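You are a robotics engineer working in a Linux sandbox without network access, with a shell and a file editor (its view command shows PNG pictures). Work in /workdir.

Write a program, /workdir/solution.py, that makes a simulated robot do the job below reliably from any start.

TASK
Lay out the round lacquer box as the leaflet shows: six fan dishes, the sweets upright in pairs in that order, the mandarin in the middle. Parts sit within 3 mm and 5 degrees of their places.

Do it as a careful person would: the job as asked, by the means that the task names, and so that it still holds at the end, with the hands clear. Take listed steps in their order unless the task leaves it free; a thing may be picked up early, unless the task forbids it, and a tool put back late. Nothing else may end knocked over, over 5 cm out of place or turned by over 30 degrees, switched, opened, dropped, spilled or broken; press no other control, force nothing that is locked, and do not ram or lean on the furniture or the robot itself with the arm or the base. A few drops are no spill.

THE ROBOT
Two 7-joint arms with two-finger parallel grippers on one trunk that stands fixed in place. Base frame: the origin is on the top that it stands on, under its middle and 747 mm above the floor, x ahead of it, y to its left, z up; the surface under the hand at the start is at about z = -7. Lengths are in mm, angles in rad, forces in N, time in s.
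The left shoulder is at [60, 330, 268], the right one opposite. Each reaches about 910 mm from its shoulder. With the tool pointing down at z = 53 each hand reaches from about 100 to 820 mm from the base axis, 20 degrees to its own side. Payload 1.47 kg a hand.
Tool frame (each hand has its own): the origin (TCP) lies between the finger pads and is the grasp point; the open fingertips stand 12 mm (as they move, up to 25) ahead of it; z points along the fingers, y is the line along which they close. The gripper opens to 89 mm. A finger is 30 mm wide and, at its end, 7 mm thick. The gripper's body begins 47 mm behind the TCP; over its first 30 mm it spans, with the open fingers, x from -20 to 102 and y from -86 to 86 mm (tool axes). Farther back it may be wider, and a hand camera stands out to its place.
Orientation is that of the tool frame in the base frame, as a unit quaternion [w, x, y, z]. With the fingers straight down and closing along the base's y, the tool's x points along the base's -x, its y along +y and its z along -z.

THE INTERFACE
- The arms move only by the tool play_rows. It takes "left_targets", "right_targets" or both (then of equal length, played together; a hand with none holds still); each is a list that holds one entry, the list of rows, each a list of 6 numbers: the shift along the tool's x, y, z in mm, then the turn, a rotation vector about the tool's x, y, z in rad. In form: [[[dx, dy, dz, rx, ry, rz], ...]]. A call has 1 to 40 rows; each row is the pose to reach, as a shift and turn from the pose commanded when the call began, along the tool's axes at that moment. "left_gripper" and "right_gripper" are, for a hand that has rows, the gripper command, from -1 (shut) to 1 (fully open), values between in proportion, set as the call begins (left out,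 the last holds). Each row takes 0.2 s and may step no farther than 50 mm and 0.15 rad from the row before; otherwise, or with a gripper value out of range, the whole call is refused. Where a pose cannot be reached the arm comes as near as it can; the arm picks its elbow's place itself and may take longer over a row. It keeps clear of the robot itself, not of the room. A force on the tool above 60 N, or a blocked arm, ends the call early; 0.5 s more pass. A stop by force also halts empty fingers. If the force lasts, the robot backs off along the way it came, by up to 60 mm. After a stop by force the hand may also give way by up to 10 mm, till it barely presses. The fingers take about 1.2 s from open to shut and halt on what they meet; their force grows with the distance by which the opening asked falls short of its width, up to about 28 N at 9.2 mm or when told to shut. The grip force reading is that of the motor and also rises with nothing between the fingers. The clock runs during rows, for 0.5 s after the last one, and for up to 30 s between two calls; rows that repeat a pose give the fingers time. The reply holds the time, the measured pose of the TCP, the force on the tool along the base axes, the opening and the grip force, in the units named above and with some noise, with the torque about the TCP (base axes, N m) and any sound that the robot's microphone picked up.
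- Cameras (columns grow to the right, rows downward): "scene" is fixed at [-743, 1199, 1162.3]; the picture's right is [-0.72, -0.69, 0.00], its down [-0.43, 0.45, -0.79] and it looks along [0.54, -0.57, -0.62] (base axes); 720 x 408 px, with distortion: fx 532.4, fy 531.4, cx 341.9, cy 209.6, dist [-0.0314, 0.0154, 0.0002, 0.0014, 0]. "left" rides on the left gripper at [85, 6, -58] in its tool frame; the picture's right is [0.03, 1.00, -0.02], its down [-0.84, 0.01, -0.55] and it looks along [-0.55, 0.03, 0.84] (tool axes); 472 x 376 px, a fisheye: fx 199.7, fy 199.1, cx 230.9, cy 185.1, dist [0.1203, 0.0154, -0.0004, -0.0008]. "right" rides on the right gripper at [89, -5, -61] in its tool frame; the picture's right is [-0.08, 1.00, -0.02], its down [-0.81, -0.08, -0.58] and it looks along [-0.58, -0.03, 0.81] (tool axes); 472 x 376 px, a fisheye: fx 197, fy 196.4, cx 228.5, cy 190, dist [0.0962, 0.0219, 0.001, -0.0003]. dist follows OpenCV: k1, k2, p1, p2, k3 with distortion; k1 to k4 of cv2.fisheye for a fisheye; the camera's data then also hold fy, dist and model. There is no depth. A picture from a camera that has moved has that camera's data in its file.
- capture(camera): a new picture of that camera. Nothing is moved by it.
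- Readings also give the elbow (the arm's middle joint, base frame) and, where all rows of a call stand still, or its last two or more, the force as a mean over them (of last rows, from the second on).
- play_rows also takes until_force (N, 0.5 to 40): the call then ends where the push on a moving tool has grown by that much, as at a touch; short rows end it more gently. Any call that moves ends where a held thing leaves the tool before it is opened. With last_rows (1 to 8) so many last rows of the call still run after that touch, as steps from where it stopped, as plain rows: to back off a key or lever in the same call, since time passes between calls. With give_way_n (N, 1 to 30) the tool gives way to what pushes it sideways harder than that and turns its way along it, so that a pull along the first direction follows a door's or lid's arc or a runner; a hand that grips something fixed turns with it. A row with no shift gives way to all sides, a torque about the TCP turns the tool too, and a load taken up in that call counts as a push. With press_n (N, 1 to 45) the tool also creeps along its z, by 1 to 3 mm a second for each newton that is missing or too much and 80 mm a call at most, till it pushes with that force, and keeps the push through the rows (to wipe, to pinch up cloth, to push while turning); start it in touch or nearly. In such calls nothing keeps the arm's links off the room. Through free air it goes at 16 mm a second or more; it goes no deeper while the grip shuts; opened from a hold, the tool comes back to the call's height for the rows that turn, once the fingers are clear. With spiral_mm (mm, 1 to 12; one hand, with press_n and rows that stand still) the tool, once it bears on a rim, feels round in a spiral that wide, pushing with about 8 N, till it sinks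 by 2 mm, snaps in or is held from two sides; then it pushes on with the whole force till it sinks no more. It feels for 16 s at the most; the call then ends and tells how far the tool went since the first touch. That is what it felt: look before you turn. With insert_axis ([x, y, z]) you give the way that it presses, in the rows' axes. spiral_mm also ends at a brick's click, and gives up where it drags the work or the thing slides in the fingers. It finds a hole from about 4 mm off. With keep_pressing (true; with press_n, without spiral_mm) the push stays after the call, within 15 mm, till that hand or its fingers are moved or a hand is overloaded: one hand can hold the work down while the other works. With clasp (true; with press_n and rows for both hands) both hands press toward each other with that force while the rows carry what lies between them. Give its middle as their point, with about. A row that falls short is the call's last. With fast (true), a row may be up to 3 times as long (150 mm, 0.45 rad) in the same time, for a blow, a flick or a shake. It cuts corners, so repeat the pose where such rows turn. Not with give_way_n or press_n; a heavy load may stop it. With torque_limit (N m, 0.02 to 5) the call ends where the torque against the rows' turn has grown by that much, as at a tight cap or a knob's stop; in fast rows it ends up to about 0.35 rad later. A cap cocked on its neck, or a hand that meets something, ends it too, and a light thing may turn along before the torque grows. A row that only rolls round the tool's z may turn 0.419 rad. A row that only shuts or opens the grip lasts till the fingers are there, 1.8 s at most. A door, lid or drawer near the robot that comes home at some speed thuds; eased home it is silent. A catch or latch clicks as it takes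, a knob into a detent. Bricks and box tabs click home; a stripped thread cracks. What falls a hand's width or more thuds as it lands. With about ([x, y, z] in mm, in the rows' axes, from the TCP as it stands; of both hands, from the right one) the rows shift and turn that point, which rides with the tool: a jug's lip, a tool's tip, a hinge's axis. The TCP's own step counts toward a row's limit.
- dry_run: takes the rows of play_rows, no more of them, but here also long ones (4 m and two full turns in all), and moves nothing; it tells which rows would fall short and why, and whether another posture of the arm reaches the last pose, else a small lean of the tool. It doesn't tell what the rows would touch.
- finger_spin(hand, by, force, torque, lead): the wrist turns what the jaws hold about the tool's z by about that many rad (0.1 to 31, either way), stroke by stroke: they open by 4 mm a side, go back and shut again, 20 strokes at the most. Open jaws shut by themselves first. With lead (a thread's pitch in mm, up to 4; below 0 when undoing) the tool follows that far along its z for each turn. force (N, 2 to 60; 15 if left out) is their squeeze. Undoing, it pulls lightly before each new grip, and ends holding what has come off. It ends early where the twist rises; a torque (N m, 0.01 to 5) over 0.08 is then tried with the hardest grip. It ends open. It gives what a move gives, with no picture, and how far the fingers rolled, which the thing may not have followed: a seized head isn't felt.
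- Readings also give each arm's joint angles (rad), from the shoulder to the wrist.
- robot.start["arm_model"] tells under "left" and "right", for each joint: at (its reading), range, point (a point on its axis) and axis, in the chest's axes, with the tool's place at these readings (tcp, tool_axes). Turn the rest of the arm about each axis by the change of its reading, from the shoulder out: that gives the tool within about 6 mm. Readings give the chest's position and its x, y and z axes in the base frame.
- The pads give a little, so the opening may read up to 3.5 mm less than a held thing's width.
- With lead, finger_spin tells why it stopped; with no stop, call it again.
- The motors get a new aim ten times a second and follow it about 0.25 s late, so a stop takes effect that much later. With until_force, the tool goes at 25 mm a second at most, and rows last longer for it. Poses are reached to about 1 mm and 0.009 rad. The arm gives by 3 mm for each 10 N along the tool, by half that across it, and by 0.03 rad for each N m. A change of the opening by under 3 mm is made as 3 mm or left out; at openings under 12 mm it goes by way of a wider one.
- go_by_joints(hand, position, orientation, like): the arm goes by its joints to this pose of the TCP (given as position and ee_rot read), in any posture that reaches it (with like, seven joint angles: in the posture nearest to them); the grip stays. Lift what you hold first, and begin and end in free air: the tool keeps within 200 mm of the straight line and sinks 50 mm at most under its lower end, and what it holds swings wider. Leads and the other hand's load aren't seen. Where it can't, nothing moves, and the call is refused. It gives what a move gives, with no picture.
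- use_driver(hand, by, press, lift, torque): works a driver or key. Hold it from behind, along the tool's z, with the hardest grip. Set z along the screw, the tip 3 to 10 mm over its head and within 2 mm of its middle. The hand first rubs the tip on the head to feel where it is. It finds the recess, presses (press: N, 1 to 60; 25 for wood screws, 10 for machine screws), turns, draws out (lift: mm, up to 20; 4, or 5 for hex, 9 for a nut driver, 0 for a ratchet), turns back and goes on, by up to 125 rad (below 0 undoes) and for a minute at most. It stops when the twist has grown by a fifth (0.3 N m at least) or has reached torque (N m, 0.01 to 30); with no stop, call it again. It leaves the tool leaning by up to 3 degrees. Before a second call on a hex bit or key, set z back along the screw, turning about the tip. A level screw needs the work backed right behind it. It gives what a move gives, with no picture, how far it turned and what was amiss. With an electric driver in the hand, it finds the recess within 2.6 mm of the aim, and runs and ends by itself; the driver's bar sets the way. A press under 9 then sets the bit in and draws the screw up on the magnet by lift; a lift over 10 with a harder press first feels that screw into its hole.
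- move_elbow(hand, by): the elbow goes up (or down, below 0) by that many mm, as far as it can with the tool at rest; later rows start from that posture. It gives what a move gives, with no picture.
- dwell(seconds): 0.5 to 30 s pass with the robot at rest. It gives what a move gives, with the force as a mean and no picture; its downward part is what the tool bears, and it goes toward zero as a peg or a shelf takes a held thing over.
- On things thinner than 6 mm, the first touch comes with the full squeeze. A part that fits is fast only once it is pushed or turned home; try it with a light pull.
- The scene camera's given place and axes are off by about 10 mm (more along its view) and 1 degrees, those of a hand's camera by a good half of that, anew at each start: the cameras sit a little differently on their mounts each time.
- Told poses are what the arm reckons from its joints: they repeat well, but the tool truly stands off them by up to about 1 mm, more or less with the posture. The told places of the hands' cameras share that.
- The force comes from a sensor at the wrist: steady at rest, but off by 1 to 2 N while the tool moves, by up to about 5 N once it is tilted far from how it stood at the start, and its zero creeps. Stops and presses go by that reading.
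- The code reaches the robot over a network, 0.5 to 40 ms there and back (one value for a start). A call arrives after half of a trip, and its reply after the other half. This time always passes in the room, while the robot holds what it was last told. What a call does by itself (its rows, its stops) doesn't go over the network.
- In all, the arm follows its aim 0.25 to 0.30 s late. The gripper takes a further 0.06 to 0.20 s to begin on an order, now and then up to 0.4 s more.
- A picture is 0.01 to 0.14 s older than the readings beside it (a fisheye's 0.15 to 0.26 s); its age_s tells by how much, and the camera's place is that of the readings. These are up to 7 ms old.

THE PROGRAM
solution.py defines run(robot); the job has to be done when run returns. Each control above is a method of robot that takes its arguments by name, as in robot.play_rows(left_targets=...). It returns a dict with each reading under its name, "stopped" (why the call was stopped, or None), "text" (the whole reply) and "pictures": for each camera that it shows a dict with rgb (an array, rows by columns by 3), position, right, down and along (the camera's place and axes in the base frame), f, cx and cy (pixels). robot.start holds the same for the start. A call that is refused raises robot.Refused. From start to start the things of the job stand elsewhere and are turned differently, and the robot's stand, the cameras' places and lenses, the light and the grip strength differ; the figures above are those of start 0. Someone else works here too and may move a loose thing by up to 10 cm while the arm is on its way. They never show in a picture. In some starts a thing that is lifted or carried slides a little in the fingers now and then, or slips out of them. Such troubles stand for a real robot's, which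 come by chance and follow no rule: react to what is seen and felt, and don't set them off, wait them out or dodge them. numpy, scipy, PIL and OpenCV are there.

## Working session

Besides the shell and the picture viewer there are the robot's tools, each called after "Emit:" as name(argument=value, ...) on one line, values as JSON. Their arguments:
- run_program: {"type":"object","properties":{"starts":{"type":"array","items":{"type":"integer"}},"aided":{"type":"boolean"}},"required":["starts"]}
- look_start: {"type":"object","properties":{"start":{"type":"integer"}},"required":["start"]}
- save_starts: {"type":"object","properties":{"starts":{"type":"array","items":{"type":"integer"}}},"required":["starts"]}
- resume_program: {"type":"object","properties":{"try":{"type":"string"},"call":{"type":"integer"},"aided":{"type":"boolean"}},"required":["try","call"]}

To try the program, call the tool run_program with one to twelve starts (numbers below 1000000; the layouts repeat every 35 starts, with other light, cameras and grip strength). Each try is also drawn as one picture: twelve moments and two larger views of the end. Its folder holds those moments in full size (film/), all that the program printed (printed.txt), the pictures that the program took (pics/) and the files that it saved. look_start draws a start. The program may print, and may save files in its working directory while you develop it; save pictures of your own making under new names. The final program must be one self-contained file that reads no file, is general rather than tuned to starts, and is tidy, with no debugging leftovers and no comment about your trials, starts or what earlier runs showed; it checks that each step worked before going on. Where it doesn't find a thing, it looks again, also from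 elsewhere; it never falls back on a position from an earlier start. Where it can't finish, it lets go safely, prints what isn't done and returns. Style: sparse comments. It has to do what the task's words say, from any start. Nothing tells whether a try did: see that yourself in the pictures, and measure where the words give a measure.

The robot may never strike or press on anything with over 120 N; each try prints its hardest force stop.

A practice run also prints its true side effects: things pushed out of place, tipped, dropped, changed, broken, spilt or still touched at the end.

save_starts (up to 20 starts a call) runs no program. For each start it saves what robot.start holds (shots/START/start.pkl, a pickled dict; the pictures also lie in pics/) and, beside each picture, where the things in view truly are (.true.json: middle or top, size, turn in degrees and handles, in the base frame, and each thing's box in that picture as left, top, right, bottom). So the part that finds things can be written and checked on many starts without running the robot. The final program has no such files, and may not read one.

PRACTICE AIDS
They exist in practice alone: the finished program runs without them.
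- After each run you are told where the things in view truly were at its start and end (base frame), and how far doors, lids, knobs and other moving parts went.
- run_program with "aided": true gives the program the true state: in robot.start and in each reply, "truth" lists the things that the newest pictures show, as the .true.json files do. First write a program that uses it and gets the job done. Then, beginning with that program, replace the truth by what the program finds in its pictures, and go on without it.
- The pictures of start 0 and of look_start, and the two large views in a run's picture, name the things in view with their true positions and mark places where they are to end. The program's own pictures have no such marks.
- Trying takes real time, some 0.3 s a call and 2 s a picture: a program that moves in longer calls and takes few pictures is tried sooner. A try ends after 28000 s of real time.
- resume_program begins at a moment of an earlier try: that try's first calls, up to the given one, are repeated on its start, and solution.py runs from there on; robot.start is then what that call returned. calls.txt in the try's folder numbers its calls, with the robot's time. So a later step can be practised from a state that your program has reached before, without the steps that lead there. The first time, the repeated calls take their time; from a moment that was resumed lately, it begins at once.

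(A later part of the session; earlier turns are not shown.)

```bash
cd /workdir && cat src/g_plan.py src/h_job.py
```

```text
TILTS = (0.0, 0.2, 0.35, 0.5, 0.65, 0.85)
HOVER, CARRY = 60.0, 47.0
COST_LIMIT = 14.0


@dataclass(frozen=True, eq=False)
class Grasp:
    """How a part sits in the hand: its foot from the TCP and its yaw, both against the tool's yaw."""
    tilt: float
    offset: np.ndarray
    turn: float
    width: float
    tight: float
    loose: float
    cost: float

    def poses(self, hand, at, yaws):
        return hand.poses(at - turned(self.offset, yaws), yaws, self.tilt)

    def held(self, thing, tcp, yaw):
        return replace(thing, at=tcp + turned(self.offset, yaw), yaw=yaw + self.turn)


@dataclass(eq=False)
class Move:
    cost: float
    hand: Hand
    thing: Thing
    grasp: Grasp
    opening: float
    pick: np.ndarray
    target: Thing
    put: np.ndarray


def round_grasps(thing):
    shape = thing.shape
    width = shape.width * thing.scale
    tight, loose = width - shape.squeeze, width + (8 if shape is MANDARIN else 1)
    for tilt in TILTS:
        for along in (-9,) if tilt > 0.3 else (0,) if shape is MANDARIN else (-7, 0, 7):
            offset = tool_axes(0, tilt) @ [along, 0, tip_ahead(tight) - 4] - thing.scale * shape.grip_height * UP
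            yield Grasp(tilt, offset, 0.0, width, tight, loose, 2 * tilt + 10 * excess(tilt - 0.6) + abs(along) / 25)


def dish_grasps(dish, to_box):
    """Across the dish, or else by one wall; on the way to the box, only by what will stand above it."""
    scale, deep = dish.scale, 9.0 if to_box else 13.0
    holds = [([-1.1, 0, DISH_HEIGHT], 0.0, 60.7, deep, 0.0)]
    holds += [(RIM_POINTS[k], bearing(RIM_NORMALS[k]), 5.0, depth, 3.5 if to_box else 2.0)
              for k, depth in ((7, deep), (15, deep), (23, deep), (54, 12.0), (73, 12.0))]
    for point, closing, width, depth, cost in holds:
        for tilt in TILTS:
            slope = max(np.tan(tilt), 1e-6)
            to_middle = (scale * depth * slope - min(30 * np.cos(tilt), scale * depth / slope)) / 2
            on_rim = tool_axes(0, tilt) @ [-15, 0, tip_ahead(scale * width - 2)] + [to_middle, 0, scale * depth]
            for turn in (np.pi / 2 - closing, -np.pi / 2 - closing):
                yield Grasp(tilt, on_rim - scale * turned(point, turn), turn, scale * width, scale * width - 10,
                            scale * width + 7, cost + 3 * tilt + 15 * excess(slope - depth / 30))


def shortfall(gaps, wanted, leeway):
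    return (excess(wanted - gaps.min(-1)) / leeway) ** 2


def stretch(hand, at):
    """How far a place is outside the ring in which a hand can take any roll."""
    return excess(np.abs(span(at - hand.base) - 440) - 190) / 15


def finger_points(opening):
    return np.concatenate(gripper_parts(opening)[:2])


class Planner:
    """Chooses hand, grasp, place and route by one cost: strain on the arm and nearness to anything."""

    def __init__(self, scene, hands):
        self.scene, self.hands = scene, hands
        self.failed = []

    def risk(self, hand, poses, opening, bodies=()):
        bulk = hand.carried(poses, hand_bulk(opening))
        return (hand.strain(poses) + shortfall(stand_gap(bulk, hand.side), 16, 6) + shortfall(bulk[..., 2], 25, 4)
                + shortfall(nearest_gap(bodies, bulk, 10.0), 10, 3) + shortfall(self.scene.room.gap(bulk), 20, 9))

    def finger_risk(self, hand, poses, opening, bodies, wanted, leeway):
        fingers = hand.carried(poses, finger_points(opening))
        return shortfall(np.minimum(nearest_gap(bodies, fingers, wanted), stand_gap(fingers)), wanted, leeway)

    @staticmethod
    def misgiving(hand, poses, failed, breadth=1.0):
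        """A cost for poses like those that have already failed."""
        return sum(weight * np.exp(-(((poses - pose) / [20, 20, 60, 0.3, 0.1] / breadth) ** 2).sum(-1))
                   for other, pose, weight in failed if other is hand)

    def route(self, hand, start, goal, opening, level, load=None, without=None):
        """Waypoints to a goal, at least as high as `level`, turning where there is room to."""
        a, b = hand.to_polar(start), hand.to_polar(goal)
        routes = []
        for lift in (0, 35, 80, 160, 230):
            up, over = (at_height(end, max(end[2], min(level + lift, HIGH))) for end in (a, b))
            routes.append([up, up, over, over])
            for share in (0.0, 0.5, 1.0):
                radius, azimuth = a[:2] + share * (b[:2] - a[:2])
                for via in (np.clip(radius, 280, 560), 260, 380, 500):
                    routes.append([up, np.r_[via, azimuth, up[2:]], np.r_[via, azimuth, over[2:]], over])
        routes = hand.from_polar(np.array([[a, *route, b] for route in routes]))
        points = finger_points(opening)[::8] if load is None else load
        bodies = self.scene.bodies(start[:3], without, 2000)
        lengths = hand.effort(routes[:, :-1], routes[:, 1:]).sum(1) / 20
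        lengths += excess(routes[:, 1, 2] - level) / (300 if load is None else 80)

        def risk(poses):
            low = hand.carried(poses, points)
            gaps = np.minimum(nearest_gap(bodies, low, 5.0), stand_gap(low, hand.side) - 5)
            return self.risk(hand, poses, opening) + shortfall(gaps, 5, 1.5) + shortfall(self.scene.room.gap(low), 10, 6)

        at_ends = risk(np.array([start, goal]))
        best, choice = np.inf, 0
        for index in np.argsort(lengths, kind="stable"):
            if lengths[index] < best:
                poses = hand.between(routes[index, :-1], routes[index, 1:], np.linspace(0, 1, 13)[1:]).reshape(-1, 5)
                excused = [cost * (span(poses - end) < 25) for cost, end in zip(at_ends, (start, goal))]
                cost = lengths[index] + excess(risk(poses) - np.maximum(*excused)).max()
                best, choice = min((best, choice), (cost, index))
        return list(routes[choice, 1:])

    def carry_route(self, hand, thing, grasp, start, put):
        level = CARRY * thing.scale - grasp.offset[2]
        outline = RIM_POINTS[::3] * [1, 1, 0] if thing.kind == "dish" else thing.shape.radius * CIRCLE[::6]
        load = (grasp.offset + thing.scale * turned(outline, grasp.turn)) @ tool_axes(0, grasp.tilt)
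        start = at_height(start, max(level, start[2]))
        return [start] + self.route(hand, start, at_height(put, level), grasp.width, level, load, thing)

    def stands(self, hand, ideal):
        """Poses beside some ideal ones from which to take a picture, and their costs."""
        shifts = np.concatenate([np.zeros((1, 3))] + [reach * CIRCLE[::9] for reach in (35, 80, 140, 210)])
        poses = ideal[:, None] + np.pad(shifts, ((0, 0), (0, 2)))
        costs = self.risk(hand, poses, FULLY_OPEN) + stretch(hand, poses[..., :3]) / 4 + span(shifts) / 60
        return poses.reshape(-1, 5), costs.ravel()

    def viewpoints(self, hand, at, height, turn):
        """Poses from which the hand's camera looks down on a place, and their costs."""
        yaws = turn + np.linspace(0, 2 * np.pi, 12, endpoint=False)
        return self.stands(hand, hand.poses(at * [1, 1, 0] + height * UP - tool_axes(yaws, 0.3) @ hand.mount[0], yaws, 0.3))

    def picks(self, hand, thing, grasp, yaws):
        """The poses at which a part can be taken, with the best opening for each and its cost."""
        poses, bodies = grasp.poses(hand, thing.at, yaws), self.scene.bodies(thing.at, thing)
        openings = grasp.width + np.array([14, 8, 3])
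        costs = np.array([self.finger_risk(hand, poses, opening, bodies, wanted, 1.2) + cost
                          for opening, wanted, cost in zip(openings, (3.0, 2.5, 0.5), (0, 0.4, 4))])
        cost = costs.min(0) + self.risk(hand, poses, openings[0], bodies) + self.misgiving(hand, poses, self.failed)
        return poses, openings[costs.argmin(0)], cost

    def puts(self, hand, thing, grasp, target):
        """The poses at which a part can be set down, and their costs."""
        bodies = self.scene.bodies(target.at, thing)
        yaws, inward = np.radians(np.arange(0, 360, 30)), np.zeros(12)
        if target.place and thing.kind == "dish":
            yaws, inward = np.array([target.yaw - grasp.turn]), np.zeros(1)
        elif target.place:
            askew, flip, inward = lattice(np.radians(np.arange(-25, 26, 5)), [-1, 1], [0, 0.6, 1.2]).reshape(-1, 3).T
            yaws = target.yaw + flip * np.pi / 2 + askew
        poses = grasp.poses(hand, target.at - inward[:, None] * unit(target.yaw), yaws)
        cost = self.risk(hand, poses, grasp.loose, bodies) + self.misgiving(hand, poses, self.failed) + 0.7 * inward ** 2
        return poses, cost + self.finger_risk(hand, poses, grasp.loose, bodies, 1.0, 0.8)

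    def spare_places(self, thing, targets):
        """Free spots, on the table or for a sweet on the tray, from where some hand can go on to the box."""
        scene, spots = self.scene, level_grid(0, step=12).reshape(-1, 3)
        room = {"dish": 75, "mandarin": 50}.get(thing.kind, 30)
        if thing.kind in SWEETS:
            gaps = np.where(scene.tray_gap(spots) < -30, scene.set_gap(spots, thing), 0)
        else:
            gaps = np.min([scene.set_gap(spots, thing), scene.tray_gap(spots), stand_gap(spots), scene.room.gap(spots)], 0)

        onward = np.min([stretch(hand, spots) + min(stretch(hand, target.at) for target in targets)
                         for hand in self.hands], 0)
        costs = onward + excess(room - gaps) + span(spots - thing.at) / 200 + 99 * (span(spots - thing.at) < 25)
        places = []
        while len(places) < 5 and gaps[costs.argmin()] > room - 6:
            spot = spots[costs.argmin()]
            places.append(replace(thing, at=spot + scene.floor(spot) * UP, place=None))
            costs[span(spots - spot) < 50] = np.inf
        return places

    def moves(self, things, targets):
        """Ways to bring one of the parts to one of the targets."""
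        moves = []
        for hand, thing in product(self.hands, things):
            is_dish = thing.kind == "dish"
            for grasp in dish_grasps(thing, targets[0].place) if is_dish else round_grasps(thing):
                yaws = np.array([thing.yaw - grasp.turn]) if is_dish else np.radians(np.arange(0, 360, 7.5))
                yaws = yaws[hand.strain(grasp.poses(hand, thing.at, yaws)) < COST_LIMIT]
                if not len(yaws) or grasp.cost > COST_LIMIT:
                    continue
                picks, openings, pick_costs = self.picks(hand, thing, grasp, yaws)
                pick_costs += grasp.cost + hand.effort(hand.pose, picks) / 150 + span(thing.at - hand.base) / 1500
                for target in targets if pick_costs.min() < COST_LIMIT else []:
                    puts, put_costs = self.puts(hand, thing, grasp, target)
                    costs = pick_costs[:, None] + put_costs + hand.effort(picks[:, None], puts) / 80
                    moves += [Move(costs[k].min(), hand, thing, grasp, openings[k], picks[k], target, puts[costs[k].argmin()])
                              for k in np.argsort(costs.min(1))[:8]]
        return [move for move in moves if move.cost < COST_LIMIT]

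    def plan(self, things, targets):
        """Moves to a target and, where these are all awkward, to a handier spot first."""
        awkward = [min(stretch(hand, target.at) for hand in self.hands) for target in targets]
        if max(awkward) > 3:
            targets = [targets[np.argmax(awkward)]]
        moves = self.moves(things, targets)
        for thing in things if min((move.cost for move in moves), default=np.inf) > 5 else []:
            for spare in self.spare_places(thing, targets):
                onward = min((move.cost for move in self.moves([spare], targets)), default=COST_LIMIT)
                moves += [replace(move, cost=move.cost + onward + 1) for move in self.moves([thing], [spare])]
        return moves

    def approach(self, hand, goal):
        return self.route(hand, hand.pose, goal, hand.opening, min(goal[2], 90)) if self.scene.room else [goal]

    def whole_way(self, move):
        carry = self.carry_route(move.hand, move.thing, move.grasp, move.pick, move.put)
        return self.approach(move.hand, raised(move.pick, HOVER)) + [move.pick] + carry + [move.put]


ATTEMPTS = 12


class Job:
    def __init__(self, robot):
        self.robot = robot
        self.troubles = Trouble, robot.Refused
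        self.hands = [Hand(robot, "right"), Hand(robot, "left")]
        self.scene = Scene()
        self.planner = Planner(self.scene, self.hands)
        self.hand = self.hands[0]
        self.holding = None
        self.last_seen = {}

    def use(self, hand):
        """Only one hand works at a time; the other waits out of the way."""
        if hand is not self.hand:
            self.go(self.hand.rest)
        self.hand = hand

    def go(self, goal):
        self.hand.follow(self.planner.approach(self.hand, goal))

    def open_to(self, opening):
        if abs(opening - self.hand.opening) > 2:
            self.hand.open_to(opening)

    # Looking

    def look_from(self, poses, costs):
        """A picture from the cheapest of these poses that the hand reaches."""
        hand, refused = self.hand, []
        for _ in range(10):
            pose = poses[np.argmin(costs + self.planner.misgiving(hand, poses, refused, 3.0))]
            if hand.out_of_reach(self.planner.approach(hand, pose) + [raised(pose, 15)]) is None:
                self.go(pose)
                self.open_to(FULLY_OPEN)
                return hand.look()
            refused.append((hand, pose, 4.0))
        raise Trouble("no viewpoint is in reach")

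    def inspect(self, at, height, turn=0.0):
        """Two pictures from over a place, with the wrist rolled in between."""
        options = {hand: self.planner.viewpoints(hand, at, height, turn) for hand in self.hands}
        self.use(min(options, key=lambda hand: np.sort(options[hand][1])[:6].mean() + 0.5 * (hand is not self.hand)))
        poses, costs = options[self.hand]
        return [self.look_from(poses, costs + weight * np.abs(np.abs(poses[:, 3] - self.hand.pose[3]) - apart))
                for apart, weight in ((0.0, 0.1), (2.0, 2.0))]

    def survey(self, turn):
        """Pictures of the whole table from high up."""
        views = []
        for hand in self.hands:
            self.use(hand)
            self.go(hand.rest)
            self.open_to(FULLY_OPEN)
            for outward, radius in ((0.1 + turn, 400), (-0.85 + turn, 400), (-1.1 + turn, 240), (1.1, 400)):
                hand.follow([hand.overhead(outward, radius)])
                views.append(hand.look())
        return views

    def calibrate(self, hand):
        """Find how the hand's camera sits by looking at the box all round, and the table's height by touch."""
        self.use(hand)
        box = self.scene.box
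        views = [self.look_from(*self.planner.stands(hand, np.array([[*box.at[:2], *stand]])))
                 for stand in ((180, 2.8, 0.25), (100, 0.8, 0), (100, 2.3, 0), (100, 3.9, 0), (100, 5.5, 0), (170, 4.6, 0.3))]
        for scale in (1.0, 1.06, 0.94):
< truncated lines 298-300 >
...box_yaw(views, box)
            error, box, share = fit_mount(views, error, box, 6, (3, 2))
            if share > 0.7:
                break
        else:
            raise Trouble("the box could not be measured")
        hand.table = self.feel_table(box)
        hand.mount_error, box, _ = fit_mount(views, error, replace(box, at=box.at * [1, 1, 0]), 0.02, (3, 2, 2))
        self.scene.box = replace(box, yaw=wrapped(box.yaw + np.pi / 2, SIXTH) - np.pi / 2)

    def feel_table(self, box):
        """The table's height in the base frame, from a light touch on the floor of the box."""
        hand, opening = self.hand, 16.0
        reach = BOX_FLOOR * box.scale + tip_ahead(opening)
        places = [box.place(key) for key in PLACES["mandarin"] + PLACES["dish"]]
        poses = np.array([[*place.at + tip_ahead(opening) * UP, np.pi, 0] for place in places])
        for touch in poses[np.argsort(self.planner.risk(hand, poses, opening) + (np.arange(7) > 0))]:
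            if hand.out_of_reach(self.planner.approach(hand, raised(touch, 70)) + [raised(touch, -6)]) is None:
                break
        else:
            return self.hands[0].table
        self.go(raised(touch, 70))
        self.open_to(opening)
        hand.follow([raised(touch, 26)])
        if hand.lower(raised(touch, 4), 3.0) < 2:
            hand.lower(raised(touch, -6), 0.6)
        table = hand.position[2] - reach
        hand.follow([raised(touch, 70)])
        if abs(table - hand.table - box.at[2]) > 4.5:
            raise Trouble("the box was not felt where it was seen")
        return table

    def prepare(self, attempt):
        scene, views = self.scene, self.survey(0.07 * attempt)
        at = find_box(views)
        if at is None:
            raise Trouble("the box was not found")
        scene.box, scene.tray, scene.things = Box(at, -np.pi / 2, 1.0), None, []
        for hand in self.hands:
            hand.wood = wood_chroma([view for view in views if view.hand is hand], scene.box)
        scene.tray = find_tray(views, scene.box)
        scene.room = Room(views, scene.covered)
        self.hands.sort(key=lambda hand: span(at - hand.base))
        for hand in self.hands:
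            self.calibrate(hand)
        for view in views:
            view.correct(view.hand.mount_error)
        self.map_table(views if span(scene.box.at - at) < 15 else self.survey(0.0))

    def find_box(self, at, turn=0.0):
        if not self.scene.locate_box(self.inspect(at, 210, turn)):
            raise Trouble("the box was lost from sight")

    def map_table(self, views, turn=0.0):
        """Find the tray, all loose parts and the room around them."""
        scene, at = self.scene, find_box(views, self.scene.box.scale)
        if at is not None and span(at - scene.box.at) > 15:
            self.find_box(at, turn)
        scene.tray = find_tray(views, scene.box) or scene.tray
        if scene.tray is None:
            raise Trouble("the tray was not found")
        for kind in ("dish", "mandarin"):
            scene.detect(views, kind, scene.box.at, 650)
        scene.room = Room(views, scene.covered)
        scene.detect(self.inspect(scene.tray.at, 240, turn), SWEETS[0], scene.tray.at, 170)

    def search(self, kind, attempt):
        """Look for a part where it was last seen, then over the whole table."""
        scene, unseen = self.scene, self.scene.unseen([kind])
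        if kind in self.last_seen:
            at = self.last_seen.pop(kind)
            scene.detect(self.inspect(at, 220 + 5 * attempt, attempt), kind, at, 150)
        if scene.unseen([kind]) == unseen:
            views = self.survey(0.07 * (attempt % 4))
            self.map_table(views, attempt)
            if scene.unseen([kind]) == unseen:
                scene.detect(views, kind, scene.box.at, 800)

    def lose(self, thing, at):
        self.scene.things.remove(thing)
        self.last_seen[thing.kind] = at

    # Moving things

    def choose(self, moves):
        """The cheapest of the moves that the arm can make."""
        refused = []
        for _ in range(min(len(moves), 16)):
            move = min(moves, key=lambda m: m.cost + np.sum(self.planner.misgiving(m.hand, np.array([m.pick, m.put]), refused)))
            moves.remove(move)
            self.use(move.hand)
            short = move.hand.out_of_reach(self.planner.whole_way(move))
            if short is None:
                return move
            refused.append((move.hand, min((move.pick, move.put), key=lambda pose: span(pose - short)), 6.0))
        self.go(self.hand.rest)
        for hand in self.hands:
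            hand.straighten()
        raise Trouble("no grasp is in reach")

    def take(self, move):
        """Look at the part and grip it. False if the move has to be planned anew."""
        scene, hand, thing, grasp = self.scene, move.hand, move.thing, move.grasp
        self.go(raised(move.pick, HOVER))
        self.open_to(move.opening)
        views, was = [hand.look()], replace(thing)
        if not scene.track(views, thing):
            self.lose(thing, thing.at)
            self.planner.failed.append((hand, move.pick, 1.0))
            raise Trouble(f"the {thing.kind} is not where it was")
        for other in scene.parts(thing.at, thing, 75):
            scene.track(views, other)
        yaw = hand.yaw(move.pick) + thing.yaw - was.yaw
        (pick,), (opening,), (cost,) = self.planner.picks(hand, thing, grasp, np.array([yaw]))
        if span(thing.at - was.at) > 8 or abs(pick[3] - move.pick[3]) > 0.2 or cost > move.cost + 2:
            return False
        hand.follow([raised(pick, 30)], 15.0)
        self.open_to(opening)
        if hand.lower(pick, 2.5) > 2:
            self.planner.failed.append((hand, pick, 5.0))
            raise Trouble(f"the fingers met something beside the {thing.kind}")
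        hand.open_to(grasp.tight)
        astray = turned(pick[:3] + hand.table * UP - hand.position, -yaw) * [1, 0, 1]
        self.holding = replace(move, pick=pick, grasp=replace(grasp, offset=grasp.offset + astray))
        if not hand.grips or thing.kind == "dish" and not -4.5 < hand.opening - grasp.width < 3:
            self.planner.failed.append((hand, pick, 3.0))
            raise Trouble(f"the {thing.kind} is not squarely in the fingers")
        return True

    def in_hand(self, view, thing, grasp):
        """The part as it now sits between the fingers, and the grasp that goes with it."""
        yaw = bearing(view.tool_axes[:, 1]) - np.pi / 2
        held = grasp.held(thing, view.tool, yaw)
        if thing.kind == "dish":
            seen, share = fit_dish([view], held)
            slid = share < 0.6 or span(seen.at - held.at) > 1.8 or abs(seen.yaw - held.yaw) > 0.045
            if slid:
                seen, share = fit_dish([view], held, reaches=(9, 6, 3.5, 2.5), height_spread=1.0)
        else:
            seen, share = fit_round([view], held)
            seen.at = held.at + unit(yaw) * (unit(yaw) @ (seen.at - held.at))
            slid = span(seen.at - held.at) > 2.5
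        trust = (share > 0.5) * (1.0 if slid else 0.3)
        grasp = replace(grasp, offset=grasp.offset + trust * turned(seen.at - held.at, -yaw),
                        turn=grasp.turn + trust * (seen.yaw - held.yaw))
        return grasp.held(thing, view.tool, yaw), grasp

    def make_sure_held(self):
        if not self.hand.grips:
            raise Trouble(f"the {self.holding.thing.kind} has slipped out")

    def carry(self, move):
        """Bring the part over its target. Returns the move as it now has to end."""
        scene, planner, hand, thing = self.scene, self.planner, move.hand, move.thing
        hand.follow(planner.carry_route(hand, thing, move.grasp, hand.pose, move.put), 30.0)
        self.make_sure_held()
        view, target = hand.look(), move.target
        held, grasp = self.in_hand(view, thing, move.grasp)
        if target.place is not None:
            if not scene.track_box([view], [held]):
                self.last_seen["box"] = scene.box.at
                planner.failed.append((hand, move.put, 1.0))
                raise Trouble("the box is not where it was")
            target = scene.target(target.place)
        puts, costs = planner.puts(hand, thing, grasp, target)
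        return replace(move, grasp=grasp, target=target, put=puts[np.argmin(costs + 10 * (puts[:, 3] - move.put[3]) ** 2)])

    def seat_dish(self, move):
        """Lower a dish into its cell, trying a little aside where it catches on an edge."""
        hand = self.hand
        if hand.lower(raised(move.put, 16), 3.0) > 2:
            raise Trouble("something is in the way of the dish")
        for aside in ([0, 0], [0, 1.1], [0, -1.1], [1.3, 0], [-1.3, 0], [1.3, 1.1], [-1.3, -1.1], [1.3, -1.1], [-1.3, 1.1]):
            self.make_sure_held()
            goal = move.put + np.r_[turned(np.r_[aside, 0], move.target.yaw), 0, 0]
            if any(aside):
                hand.follow([at_height(hand.pose, goal[2] + 16), raised(goal, 16)], 15.0)
            if hand.lower(raised(goal, -1.5), 1.5) < 4.5:
                return move.grasp
        raise Trouble("the dish does not go into its cell")

    def stand_round(self, move):
        """Stand a sweet or the mandarin on its floor, and shift it if it has slid in the fingers."""
        hand, thing, grasp, put = self.hand, move.thing, move.grasp, move.put
        foot = grasp.held(thing, put[:3], hand.yaw(put)).at
        above = hand.lower(raised(put, -0.4), 2.0)
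        for _ in range(2):
            self.make_sure_held()
            held, grasp = self.in_hand(hand.look(), thing, grasp)
            if above < 2.5 and span(held.at - foot) < 0.9:
                break
            put = grasp.poses(hand, foot, hand.yaw(put))
            hand.follow([raised(hand.pose, 2), raised(put, above + 2)], 5.0)
            above = hand.lower(raised(put, -0.4), 2.0)
        if above > 6:
            raise Trouble(f"something is in the way of the {thing.kind}")
        return grasp

    def set_down(self, move):
        hand, thing = move.hand, move.thing
        hand.follow([at_height(move.put, hand.pose[2])], 15.0)
        grasp = self.seat_dish(move) if thing.kind == "dish" else self.stand_round(move)
        hand.open_to(grasp.loose)
        self.holding, left = None, grasp.held(thing, hand.pose[:3], hand.yaw(hand.pose))
        thing.at, thing.yaw, thing.place = np.r_[left.at[:2], move.target.at[2]], left.yaw, move.target.place
        hand.move(raised(hand.pose, 14), 4.0)
        hand.follow([raised(move.put, HOVER)])

    def check(self, thing):
        """Measure a part that has been set down, and look more closely if it seems off."""
        scene = self.scene
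        self.open_to(FULLY_OPEN if thing.kind == "dish" else thing.shape.width * thing.scale + 14)
        views = [self.hand.look()]
        scene.track_box(views)
        if not scene.track(views, thing) or self.miss(thing.place) > 1.8:
            views += self.inspect(thing.at, 160)
            scene.track_box(views)
            if not scene.track(views, thing):
                self.lose(thing, thing.at)

    def miss(self, key):
        """How far the part at a place is off, in mm; a dish's turn counts 3 mm to 5 degrees."""
        thing, target = self.scene.placed(key), self.scene.target(key)
        if thing is None:
            return np.inf
        turn = np.degrees(abs(wrapped(thing.yaw - target.yaw))) if thing.kind == "dish" else 0
        return max(span(thing.at - target.at), 0.6 * turn)

    def let_go(self):
        """Put whatever is held back where it came from, or else down, and draw the hand up."""
        hand, move, self.holding = self.hand, self.holding, None
        if move and hand.grips:
            with suppress(*self.troubles):
                if span(hand.pose - move.pick) > 3:
                    hand.follow(self.planner.carry_route(hand, move.thing, move.grasp, hand.pose, move.pick), 30.0)
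        if move and hand.grips:
            hand.lower(at_height(hand.pose, move.pick[2] - 0.5), 2.5)
        if move and (not hand.grips or np.linalg.norm((hand.pose - move.pick)[:3]) > 5):
            self.lose(move.thing, hand.pose[:3])
        if move:
            hand.open_to(max(move.grasp.loose, hand.opening + 5))
        hand.move(at_height(hand.pose, max(hand.pose[2], 90)), 15.0)

    def wrong(self, kind, tolerance):
        return [key for key in PLACES[kind] if self.miss(key) > tolerance]

    def step(self, kind, keys, attempt):
        """One move towards having parts of this kind at these places."""
        scene = self.scene
        askew = [scene.placed(key) for key in keys if scene.placed(key)][:1]
        if "box" in self.last_seen:
            self.find_box(self.last_seen["box"], attempt)
            del self.last_seen["box"]
        if kind in self.last_seen or not askew and not scene.loose(kind):
            return self.search(kind, attempt)
        things, keys = (askew, [askew[0].place]) if askew else (scene.loose(kind), keys)
        move = self.choose(self.planner.plan(things, [scene.target(key) for key in keys]))
        if self.take(move):
            self.set_down(self.carry(self.holding))
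            if move.thing.place is not None:
                self.check(move.thing)

    def fill(self, kind, count, tolerance):
        """Work until so many places of this kind hold their part."""
        for attempt in range(ATTEMPTS):
            keys = self.wrong(kind, tolerance + 0.15 * attempt if attempt < ATTEMPTS / 2 else 8)
            if len(PLACES[kind]) - len(keys) >= count:
                return
            try:
                self.step(kind, keys, attempt)
            except self.troubles as trouble:
                print(f"Trying again: {trouble}")
                self.let_go()
        raise Trouble(f"a {kind} could not be placed")

    def lay_out(self):
        for hand in self.hands:
            hand.follow([at_height(hand.pose, HIGH), hand.rest])
        for attempt in range(5):
            try:
                self.prepare(attempt)
                break
            except self.troubles as trouble:
                print(f"Looking again: {trouble}")
                self.let_go()
        else:
            raise Trouble("the set was not found")
        for kind, keys in PLACES.items():
            for count in range(len(keys)):
                self.fill(kind, count + 1, 2.4)
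        views = self.inspect(self.scene.box.at, 190)
        self.scene.locate_box(views)
        for thing in self.scene.things:
            self.scene.track(views, thing)


def run(robot):
    job = Job(robot)
    try:
        job.lay_out()
    except job.troubles as trouble:
        print(f"Giving up: {trouble}")
    with suppress(*job.troubles):
        job.let_go()
        job.go(job.hand.rest)
    for kind, keys in PLACES.items():
        wrong = job.wrong(kind, 3.0) if job.scene.box else keys
        if wrong:
            print(f"Not done: {kind}, {len(wrong)} of {len(keys)} not in place")
```

```bash
cd /workdir && cat mk nt dev/rec.py dev/off.py dev/dump.py tmp/ed.py; sed -n 68,76p src/h_job.py; ls; ls data; ls -d */ 
```

```text
#!/bin/bash
cd /workdir; if [ "$1" = final ]; then cat src/*.py > solution.py; else cat src/*.py dev/rec.py $1 > solution.py; fi; python -c "import solution" && wc -l solution.py
#!/bin/bash
# nt RUN FROM TO : notes between two calls, shortened
awk -F/ -v a=${2:-0} -v b=${3:-99999} '$1+0>=a && $1+0<=b && $1+0>0' runs/$1/notes.txt | sed -E 's/stopped in row ([0-9]+) \((left|right) hand\):?/stop\1/; s/ +/ /g; s/\[ /[/g; s/ \]/]/g' | cut -c1-${W:-170}


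# ---- development recorder (not part of the final program) ----
import pickle as _pickle, traceback as _tb, time as _time
np.set_printoptions(precision=1, suppress=True, linewidth=200)
_NOTES = []
class _Rec:
    def __init__(s, robot):
        s._r = robot; s.start = robot.start; s.Refused = robot.Refused; s.log = [('start', {}, robot.start)]; s.pics = 0; s.real = 0
    def __getattr__(s, name):
        f = getattr(s._r, name)
        def call(**k):
            t = _time.time()
            try: r = f(**k)
            except s._r.Refused as e:
                s.log.append((name, k, {'refused': str(e)})); raise
            s.real += _time.time() - t
            s.pics += len(r.get('pictures', {})); s.log.append((name, k, r)); return r
        return call
def _note(*a): _NOTES.append(f'{len(_REC.log)-1}/p{_REC.pics} ' + ' '.join(f'{x:.2f}' if isinstance(x, float) else str(x) for x in a))
def _true(kind, at, hand):
    T = next((r['truth'] for n, k, r in _REC.log[::-1] if n == 'capture' and r.get('truth')), [])
    T = [t for t in T if kind.split()[0] in t['name'] and 'centre' in t]
    if not T: return None
    t = min(T, key=lambda t: span(np.array(t['centre']) - at)); p = np.r_[t['centre'][:2], t['foot_top_z'][0] - hand.table]; y = np.radians(t['yaw'])
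    if kind == 'dish': y += np.pi / 2; p = p + 2.85 * t['size'][0] / 106.4 * unit(y)
    return p, y, t['tilt']
def _err(th, hand):
    kind = getattr(th, 'kind', 'lacquer'); t = _true(kind, th.at, hand)
    if t is None or kind != 'lacquer' and span(t[0] - th.at) > 25: return ''
    y = f' {np.degrees(wrapped(th.yaw - t[1], SIXTH if kind == "lacquer" else 2 * np.pi)):.1f}deg' if kind in ('dish', 'lacquer') else ''
    return f'E{th.at - t[0]}{y}' + (f' TILT{t[2]}' if t[2] else '')
def _wrap(owner, name, after):
    f = owner[name] if isinstance(owner, dict) else getattr(owner, name)
    def g(*a, **k):
        r = f(*a, **k); after(r, *a, **k); return r
    owner.__setitem__(name, g) if isinstance(owner, dict) else setattr(owner, name, g)
_S = {}
_wrap(globals(), 'fit_outline', lambda r, *a, **k: _S.update(share=float(r[1])))
_wrap(globals(), 'fit_dish', lambda r, *a, **k: _S.update(col='', fit=r[0]))
_wrap(globals(), 'fit_round', lambda r, *a, **k: _S.update(fit=replace(r[0])))
_wrap(globals(), 'colour_misfit', lambda r, *a, **k: _S.update(col=float(r)))
_wrap(globals(), 'fit_mount', lambda r, v, *a, **k: _note('mount', v[0].hand.name, r[0][:3], np.degrees(r[0][3:]), _err(r[1], v[0].hand), f's{r[1].scale:.4f}', float(r[2]), 'table', float(v[0].hand.table)))
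_wrap(Scene, 'track', lambda r, s, v, t: _note(' track', t.kind[:5], bool(r), _S['share'], _S['col'], _err(t, v[0].hand)))
_wrap(Scene, 'track_box', lambda r, s, v, *a: _note(' box', bool(r), _S['share'], _err(s.box, v[0].hand)))
_wrap(Scene, 'detect', lambda r, s, v, kind, *a: _note('detect', kind, a, 'unseen', ''.join(k[0] for k in s.unseen(PLACES)), [f'{t.kind[0]}{t.belief:.2f}{_err(t, v[0].hand) or t.at}' for t in s.things if t.place is None and (t.kind == kind or kind in SWEETS and t.kind in SWEETS)]))
def _inh(r, s, v, t, g):
    yaw = bearing(v.tool_axes[:, 1]) - np.pi / 2; x = g.held(t, v.tool, yaw); tr = _true(t.kind, x.at, v.hand)
    _note(' in_hand', _S['share'], 'fit', turned(_S['fit'].at - x.at, -yaw), 'true', tr and span(tr[0] - x.at) < 20 and turned(tr[0] - x.at, -yaw), _err(r[0], v.hand))
_wrap(Job, 'in_hand', _inh)
_wrap(Hand, 'lower', lambda r, h, *a: _note(' lower', float(r), h.force, _REC.log[-1][2]['stopped'] and _REC.log[-1][2]['stopped'][:30]))
_wrap(Hand, 'move', lambda r, h, *a, **k: r and not k and _note(' STOP', r, h.force))
_wrap(Hand, 'out_of_reach', lambda r, h, p: r is not None and _note(' dry', r, _REC.log[-1][2]['text'][:150]))
_wrap(Hand, 'open_to', lambda r, h, o: h.grips and _note(' grip', float(o), h.opening, _REC.log[-1][2][h.name + '_finger_force'], h.force))
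_wrap(Job, 'choose', lambda m, *a: _note('PLAN', m.thing.kind, m.hand.name, float(m.cost), m.pick, m.target.place, m.put, m.grasp.offset, float(m.opening - m.grasp.width)))
_wrap(Job, 'check', lambda r, s, t: _note(' MISS', t.kind[:5], t.place, round(float(s.miss(t.place)), 1)))
_JOB = []
_wrap(Job, '__init__', lambda r, s, robot: _JOB.insert(0, s))
def _score():
    J = _JOB[0]; S = J.scene; b = _true('lacquer', S.box.at, J.hand); out = []
    B = b and Box(b[0], S.box.yaw + wrapped(b[1] - S.box.yaw, SIXTH), S.box.scale)
    for kind, keys in PLACES.items():
        out.append(kind[0])
        for key in keys:
            t = B and _true(kind, B.place(key).at, J.hand); e = t and span(t[0] - B.place(key).at)
            out.append(f'{J.miss(key):.1f}' + (f'/{e:.1f}' + (f'T{t[2]}' if t[2] else '') if t and e < 25 else ''))
    return ' '.join(out)
_print = print
def print(*a): _note('PRINT', *a); _print(*a)
_run = run
def run(robot):
    global _REC
    _REC = rec = _Rec(robot); t = _time.time(); _NOTES.clear()
    try: _run(rec)
    except Exception:
        print(_tb.format_exc()[-900:])
    finally:
        try: _print(_score())
        except Exception: _print(_tb.format_exc()[-300:])
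        _print(f'calls {len(rec.log)} pics {rec.pics} real {_time.time() - t:.0f} s, robot {rec.real:.0f} s')
        if type(robot).__name__ != 'Replay':
            for n, k, r in rec.log[1:]:
                for p in r.get('pictures', {}).values(): p['rgb'] = None
            _pickle.dump(rec.log, open('log.pkl', 'wb')); open('notes.txt', 'w').write('\n'.join(_NOTES) + '\n')
# offline harness: loads src modules and builds Views from logs
import sys,glob,pickle,types; sys.path.insert(0,'/workdir/dev')
from load import *
from PIL import Image
for _f in sorted(glob.glob('/workdir/src/*.py')): exec(compile(open(_f).read(),_f,'exec'),globals())
np.set_printoptions(precision=2,suppress=True,linewidth=190)
def fakehand(start,name):
    q=start[name+'_ee_rot']; R=Rotation.from_quat([*q[1:],q[0]]).as_matrix(); p,A=camera_place(start['pictures'][name])
    return types.SimpleNamespace(name=name,mount=(R.T@(p-start[name+'_position']),R.T@A),mount_error=np.zeros(6),opening=88.7,base=np.array([60,330 if name=='left' else -330,0.]),wood=np.zeros(2),table=-5.0)
def views(run,cal=None):
    L=load(run); H={n:fakehand(L[0][2],n) for n in('left','right')}; V=[]
    if cal:
        for n in H: H[n].mount_error=np.array(cal.get(n,np.zeros(6)))
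    for c in caps(L):
        if c['cam']=='scene': continue
        h=H[c['cam']]; h.opening=c['read'][c['cam']+'_width']; v=View(c['pic'],h); v.truth=c['truth']; v.i=c['i']; v.read=c['read']; V.append(v)
    return L,H,V
def tile(ims,path='/workdir/tmp/b.png',cols=4,scale=1):
    ims=[np.ascontiguousarray(np.clip(i if i.ndim==3 else np.dstack([i]*3),0,255).astype(np.uint8)) for i in ims]
    if scale!=1: ims=[cv2.resize(i,None,fx=scale,fy=scale,interpolation=cv2.INTER_AREA if scale<1 else cv2.INTER_CUBIC) for i in ims]
    Hh=max(i.shape[0] for i in ims);W=max(i.shape[1] for i in ims)
    ims=[np.pad(i,((0,Hh-i.shape[0]),(0,W-i.shape[1]),(0,0))) for i in ims]
    while len(ims)%cols: ims.append(ims[0]*0)
    Image.fromarray(np.vstack([np.hstack(ims[i:i+cols]) for i in range(0,len(ims),cols)])).save(path)
def cal011(s):
    c=pickle.load(open('/workdir/tmp/cal.pkl','rb')); return {n:c[s,n][:6] for n in('left','right') if (s,n) in c}
def setup011(s):
    c=pickle.load(open('/workdir/tmp/cal2.pkl','rb')); L,H,V=views(f'011_start{s}',{n:c[s,n][:6] for n in('left','right') if (s,n) in c})
    x=c.get((s,'left'),c[s,'right']); B=Box(x[6:9],x[9],x[10])
    for n in H: H[n].wood=wood_chroma([v for v in V if v.hand.name==n],B)
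    S=[v for n in H for v in [w for w in V if w.hand.name==n][:3]]
    return L,H,V,S,B
def truths(V,key):
    out=[]
    for v in V:
        for t in v.truth or []:
            if any(k in t['name'] for k in key) and 'centre' in t and not any(o['name']==t['name'] and np.hypot(*(np.array(o['centre'])-t['centre'])[:2])<5 for o in out): out.append(t)
    return out
def dish_truth(t):
    s=t['size'][0]/106.4; yaw=np.radians(t['yaw']+90); return Thing('dish',np.r_[t['centre'][:2],t['foot_top_z'][0]]+(DISH_MIDDLE-79.3)*s*unit(yaw),yaw)
def obj(d):
    if d is None: return None
    d=dict(d); return globals()[d.pop('cls')](**d)
def dataset(name):
    D=pickle.load(open(f'/workdir/data/{name}.pkl','rb')); L=load(name); H={n:types.SimpleNamespace(**h) for n,h in D['hands'].items()}; V=[]
    for v in D['views']:
        h=H[v['hand']]; h.opening=v['opening']; r=L[v['i']][2]; w=View(r['pictures'][h.name],h); w.truth=r.get('truth'); w.i=v['i']; V.append(w)
    for k in('hand','track','box','detect'):
        for e in D[k]:
            e['n']=e['v'][0]+1; e['v']=[V[i] for i in e['v']]
            for f in('was','now','box'):
                if f in e: e[f]=obj(e[f])
            for f in('past','things','held'):
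                if f in e: e[f]=[obj(x) for x in e[f]]
        D[k]=[types.SimpleNamespace(**e) for e in D[k]]
    D['views']=V; D['log']=L; D['hands']=H
    return types.SimpleNamespace(**D)
def overlay(v,pts,crop=None,zoom=3,colors=((0,255,0),(255,0,255),(0,200,255)),mask=True):
    im=v.rgb*(0.6+0.4*v.unhidden[...,None]) if mask else v.rgb
    im=cv2.resize(im,None,fx=zoom,fy=zoom,interpolation=cv2.INTER_CUBIC); P=[]
    for p,c in zip(pts,colors):
        q=(v.pixels(p)+0.5)*zoom-0.5; P.append(q)
        for x,y in q: cv2.circle(im,(int(round(x)),int(round(y))),1,c,-1)
    if crop:
        c=(P[0].min(0)+P[0].max(0))/2; w,h=crop if isinstance(crop,tuple) else (crop,crop)
        im=cv2.getRectSubPix(np.clip(im,0,255).astype(np.uint8),(w,h),(float(c[0]),float(c[1])))
    return im
def sil(t,v): return t.at+silhouette(t,v)[0] if t.kind!='dish' else t.at+t.scale*turned(RIM_POINTS,t.yaw)
# dump.py RUN : replays the run's own solution.py and stores what the fits were given
import sys,pickle,copy,types,re
sys.path.insert(0,'/workdir/dev'); from load import *
name=sys.argv[1]
exec(compile(open(f'/workdir/runs/{name}/solution.py').read(),'sol','exec'))
src=open('/workdir/dev/replay.py').read()
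exec(src[src.index('class End'):src.index("if __name__")])
D=dict(hand=[],track=[],box=[],detect=[],grip=[])
def d(t): return None if t is None else dict(vars(t),cls=type(t).__name__,at=t.at.copy())
ix=lambda V:[VIEWS.index(v) for v in V]
def before(owner,n,fn):
    f=getattr(owner,n)
    def g(*a,**k):
        e=fn(*a,**k); r=f(*a,**k); e and e(r); return r
    setattr(owner,n,g)
def tr(s,V,t,*a):
    e=dict(v=ix(V),was=d(t),past=[d(b) for b in s.bodies(t.at,t,130)],true=_true(t.kind,t.at,V[0].hand),white=s.white,box=d(s.box),id=id(t)); D['track'].append(e)
    return lambda r:e.update(now=d(t),ok=r)
def bx(s,V,held=()):
    e=dict(v=ix(V),was=d(s.box),things=[d(b) for b in s.bodies(s.box.at) if isinstance(b,Thing)],held=[d(h) for h in held],true=_true('lacquer',s.box.at,V[0].hand)); D['box'].append(e)
    return lambda r:e.update(now=d(s.box),ok=r)
def ih(s,v,t,g,*a):
    x=g.held(t,v.tool,bearing(v.tool_axes[:,1])-np.pi/2)
    e=dict(v=ix([v]),was=d(x),grasp=vars(g),grip=D['grip'][-1],past=[d(b) for b in s.scene.bodies(x.at,t,130)],true=_true(t.kind,x.at,v.hand),white=s.scene.white); D['hand'].append(e)
    return lambda r:e.update(now=d(r[0]))
def dt(s,V,kind,around,reach): D['detect'].append(dict(v=ix(V),kind=kind,around=around,reach=reach,box=d(s.box),things=[d(t) for t in s.things],white=s.white))
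def op(J,m):
    return lambda r:r and D['grip'].append(dict(tcp=m.hand.position-m.hand.table*UP,axes=m.hand.axes,thing=d(m.thing),width=m.hand.opening,force=_REC.log[-1][2][m.hand.name+'_finger_force']))
before(Scene,'track',tr); before(Scene,'track_box',bx); before(Job,'in_hand',ih); before(Scene,'detect',dt); before(Job,'take',op)
_wrap(Hand,'look',lambda r,h:setattr(r,'i',_REC._r.i))
_print=lambda *a:0
J=replay(name)
D['views']=[dict(i=v.i,hand=v.hand.name,opening=v.opening) for v in VIEWS]
D['hands']={h.name:{k:getattr(h,k) for k in('name','mount','mount_error','table','wood','base','side')} for h in J.hands}
pickle.dump(D,open(f'/workdir/data/{name}.pkl','wb')); sys.stdout.write(f"{name} {len(VIEWS)} views {len(D['track'])} tracks\n")
def sub(f,a,b,n=1):
    f='/workdir/src/'+[x for x in __import__('os').listdir('/workdir/src') if x.startswith(f+'_')][0] if len(f)==1 else f
    s=open(f).read(); assert a in s,(f,a); open(f,'w').write(s.replace(a,b) if n==0 else s.replace(a,b,n))
def cut(f,a,b,new):
    f='/workdir/src/'+[x for x in __import__('os').listdir('/workdir/src') if x.startswith(f+'_')][0] if len(f)==1 else f
    s=open(f).read(); i=s.index(a); j=s.index(b,i+1) if b else len(s); open(f,'w').write(s[:i]+new+s[j:])
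        views = [self.look_from(*self.planner.stands(hand, np.array([[*box.at[:2], *stand]])))
                 for stand in ((180, 2.8, 0.25), (100, 0.8, 0), (100, 2.3, 0), (100, 3.9, 0), (100, 5.5, 0), (170, 4.6, 0.3))]
        for scale in (1.0, 1.06, 0.94):
            at = find_box(views, scale)
            error, box, _ = fit_mount(views, np.zeros(6), Box(box.at if at is None else at, -np.pi / 2, scale), 6, (18, 12, 8, 4))
            box.yaw = box_yaw(views, box)
            error, box, share = fit_mount(views, error, box, 6, (3, 2))
            if share > 0.7:
                break
data
dev
mk
nt
pics
runs
shots
solution.py
src
start0
tmp
015_start0.pkl
015_start12.pkl
015_start16.pkl
016_start36.pkl
016_start37.pkl
016_start38.pkl
016_start39.pkl
016_start40.pkl
016_start41.pkl
016_start43.pkl
016_start45.pkl
016_start46.pkl
016_start48.pkl
016_start49.pkl
016_start50.pkl
017_start47.pkl
017_start51.pkl
017_start70.pkl
017_start71.pkl
017_start74.pkl
017_start75.pkl
data/
dev/
pics/
runs/
shots/
src/
start0/
tmp/
```

```bash
cd /workdir && cat tmp/e5.py; cat tmp/p.py; ls runs 2>/dev/null | tail -30
```

```text
def _lay(s):
    for h in s.hands: h.follow([at_height(h.pose,HIGH),h.rest])
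    s.prepare(0); S=s.scene; sc=S.box.scale; _note('X scale',round(sc,3))
    def ff(h): r=_REC.log[-1][2]; return f"{r[h.name+'_finger_force']}{'!' if r['stopped'] else ''}"
    def grip(h,o):
        h.read(s.robot.play_rows(**{f"{h.name}_targets": [[[0.0] * 6] * 5], f"{h.name}_gripper": float(2*o/FULLY_OPEN-1)}))
    for kind in SWEETS:
      for t,q in zip(S.loose(kind),(3,2)):
        z=18.3*sc-8.7-0.6
        best=None; w=t.shape.width*sc; g=Grasp(0.0,np.array([0,0,-tip_ahead(w-q)-z]),0.0,w,w-6,w+1,0)
        for h in s.hands:
            P,O,C=s.planner.picks(h,t,g,np.radians(np.arange(0,360,15))); C=C+0.1*abs(P[:,3]-np.pi); k=C.argmin(); c=C[k]+1.5*(h is not s.hand)
            if best is None or c<best[0]: best=c,h,P[k]
        if best[0]>4: _note('X',kind,'skipped'); continue
        _,h,P=best
        try:
            s.use(h); s.go(raised(P,HOVER)); s.open_to(w+10); H=h.pose; S.track([h.look()],t); yaw=h.yaw(P); out=f'X {kind[:5]} q{q}:'
            for d in (-0.3,2.0):
                P=g.poses(h,t.at,yaw); a=t.at.copy()
                h.move(P,5.0); grip(h,w-q); out+=f' |h{h.position[2]-h.table-P[2]:.1f} {w-h.opening:.1f}/{ff(h)}'; p0=h.position.copy()
                h.move(raised(P,30),30.0); out+=f' {w-h.opening:.1f}/{ff(h)}'
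                v=h.look(); held=g.held(t,v.tool,yaw); f,sh=fit_round([v],held); out+=f' {sh:.2f}'
                h.move(raised(P,d),4.0); p1=h.position.copy(); out+=f' d{p1[2]-p0[2]:.1f}/{h.force[2]}'; grip(h,w+1.5); h.follow([H],10.0); s.open_to(w+10); ok=S.track([h.look()],t)
                out+=f' {turned(t.at-a-(p1-p0),-yaw)[:2] if ok else "LOST"}'
            a=t.at.copy(); side=unit(yaw+np.pi/2)
            if 'cookie' in kind:
                s.open_to(12); P=h.poses(t.at+(16.5*sc+tip_ahead(12))*UP,yaw,0.0); h.follow([raised(P,6)],15.0); out+=f' top{h.lower(raised(P,-2),0.8,1.5)-2:.1f}'
                p0=h.position.copy(); h.move(h.pose+np.r_[3*side,0,0],0.8,press_n=2.0); out+=f' F{h.force} hand{turned(h.position-p0,-yaw)}'
            else:
                P=h.poses(t.at+(18.3*sc+0.3+tip_ahead(w+10))*UP,yaw,0.0); h.follow([P],10.0); h.move(P+np.r_[10.5*side,0,0],1.5); out+=f' F{h.force} pad{h.opening/2-(h.position-a)@side:.1f}'
            h.follow([raised(h.pose,15),H],10.0); s.open_to(w+10); ok=S.track([h.look()],t); _note(out,'moved',turned(t.at-a,-yaw)[:2] if ok else 'LOST',_err(t,h))
        except Trouble as e: _note('X',kind,e); h.open_to(w+8); s.let_go()
Job.lay_out=_lay
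_score=lambda:''
Job.wrong=lambda *a:[]
exec(open('/workdir/dev/off.py').read())
sys.path.insert(0,'/workdir/tmp'); from st import things
import time
class FakeRobot:
    def __init__(s,st): s.start=pickle.load(open(f'/workdir/shots/{st}/start.pkl','rb'))
    def dry_run(s,**k):
        assert len(list(k.values())[0][0])<=40
        return {'text':'every row'}
class NoRoom:
    def gap(s,p): return np.full(p.shape[:-1],200.)
for st in map(int,sys.argv[1:]):
    R=FakeRobot(st); H=[Hand(R,n) for n in('left','right')]; S=Scene(); S.room=NoRoom(); T=things(st)
    b=[t for t in T if 'box' in t['name']][0]; sc=b['size'][0]/240
    S.box=Box(np.r_[b['centre'][:2],0],-np.pi/2+wrapped(np.radians(b['yaw'])+np.pi/2,SIXTH),sc)
    for t in T:
        if 'dish' in t['name']:
            y=np.radians(t['yaw']+90); S.things.append(Thing('dish',np.r_[t['centre'][:2],0]+2.85*sc*unit(y),sc,y))
        elif t['name'] in SWEETS: S.things.append(Thing(t['name'],np.r_[t['centre'][:2],4.5*sc],sc))
    S.outline_tray(); P=Planner(S,H); cur=H[0]; o=f'{st}:'; t0=time.time()
    for kind in PLACES:
        n=0
        while S.loose(kind) and n<9:
            n+=1
            m=P.plan(S.loose(kind),[S.target(k) for k in PLACES[kind] if not S.placed(k)],cur)
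            if m is None: o+=f' FAIL{[x.at[:2].round() for x in S.loose(kind)]}'; break
            cur=m.hand
            if kind=='dish' or m.cost>3 or m.target.place is None or len(sys.argv)<4: o+=f" {kind[0]}{m.hand.name[0].upper()}{m.cost:.1f}"+(f"t{m.grasp.tilt}" if m.grasp.tilt else '')+(f'>relay{m.grasp.width:.0f}' if m.target.place is None else '')
            h=m.grasp.held(m.thing,m.put[:3],cur.yaw(m.put)); m.thing.at,m.thing.yaw,m.thing.place=h.at,h.yaw,m.target.place
            if len(sys.argv)<4 and kind in SWEETS: o+=f"[in{span(h.at-m.target.at):.1f} sk{np.degrees(wrapped(cur.yaw(m.put)-m.target.yaw-np.pi/2,np.pi)):.0f} u{m.grasp.offset[0]:.0f}]"
            cur.aim=m.put[:3]+80*UP; cur.aim_axes=cur.frame(m.put); cur.joints[6]=cur.side*(m.put[3]-np.pi)
    print(o,f'{time.time()-t0:.0f}s',flush=True)
015_start12
015_start16
016_start36
016_start37
016_start38
016_start39
016_start40
016_start41
016_start43
016_start45
016_start46
016_start48
016_start49
016_start50
017_start47
017_start51
017_start70
017_start71
017_start74
017_start75
018_start70
019_start71
019_start75
020_start0
020_start71
020_start75
021_start0
021_start12
021_start71
021_start75
```

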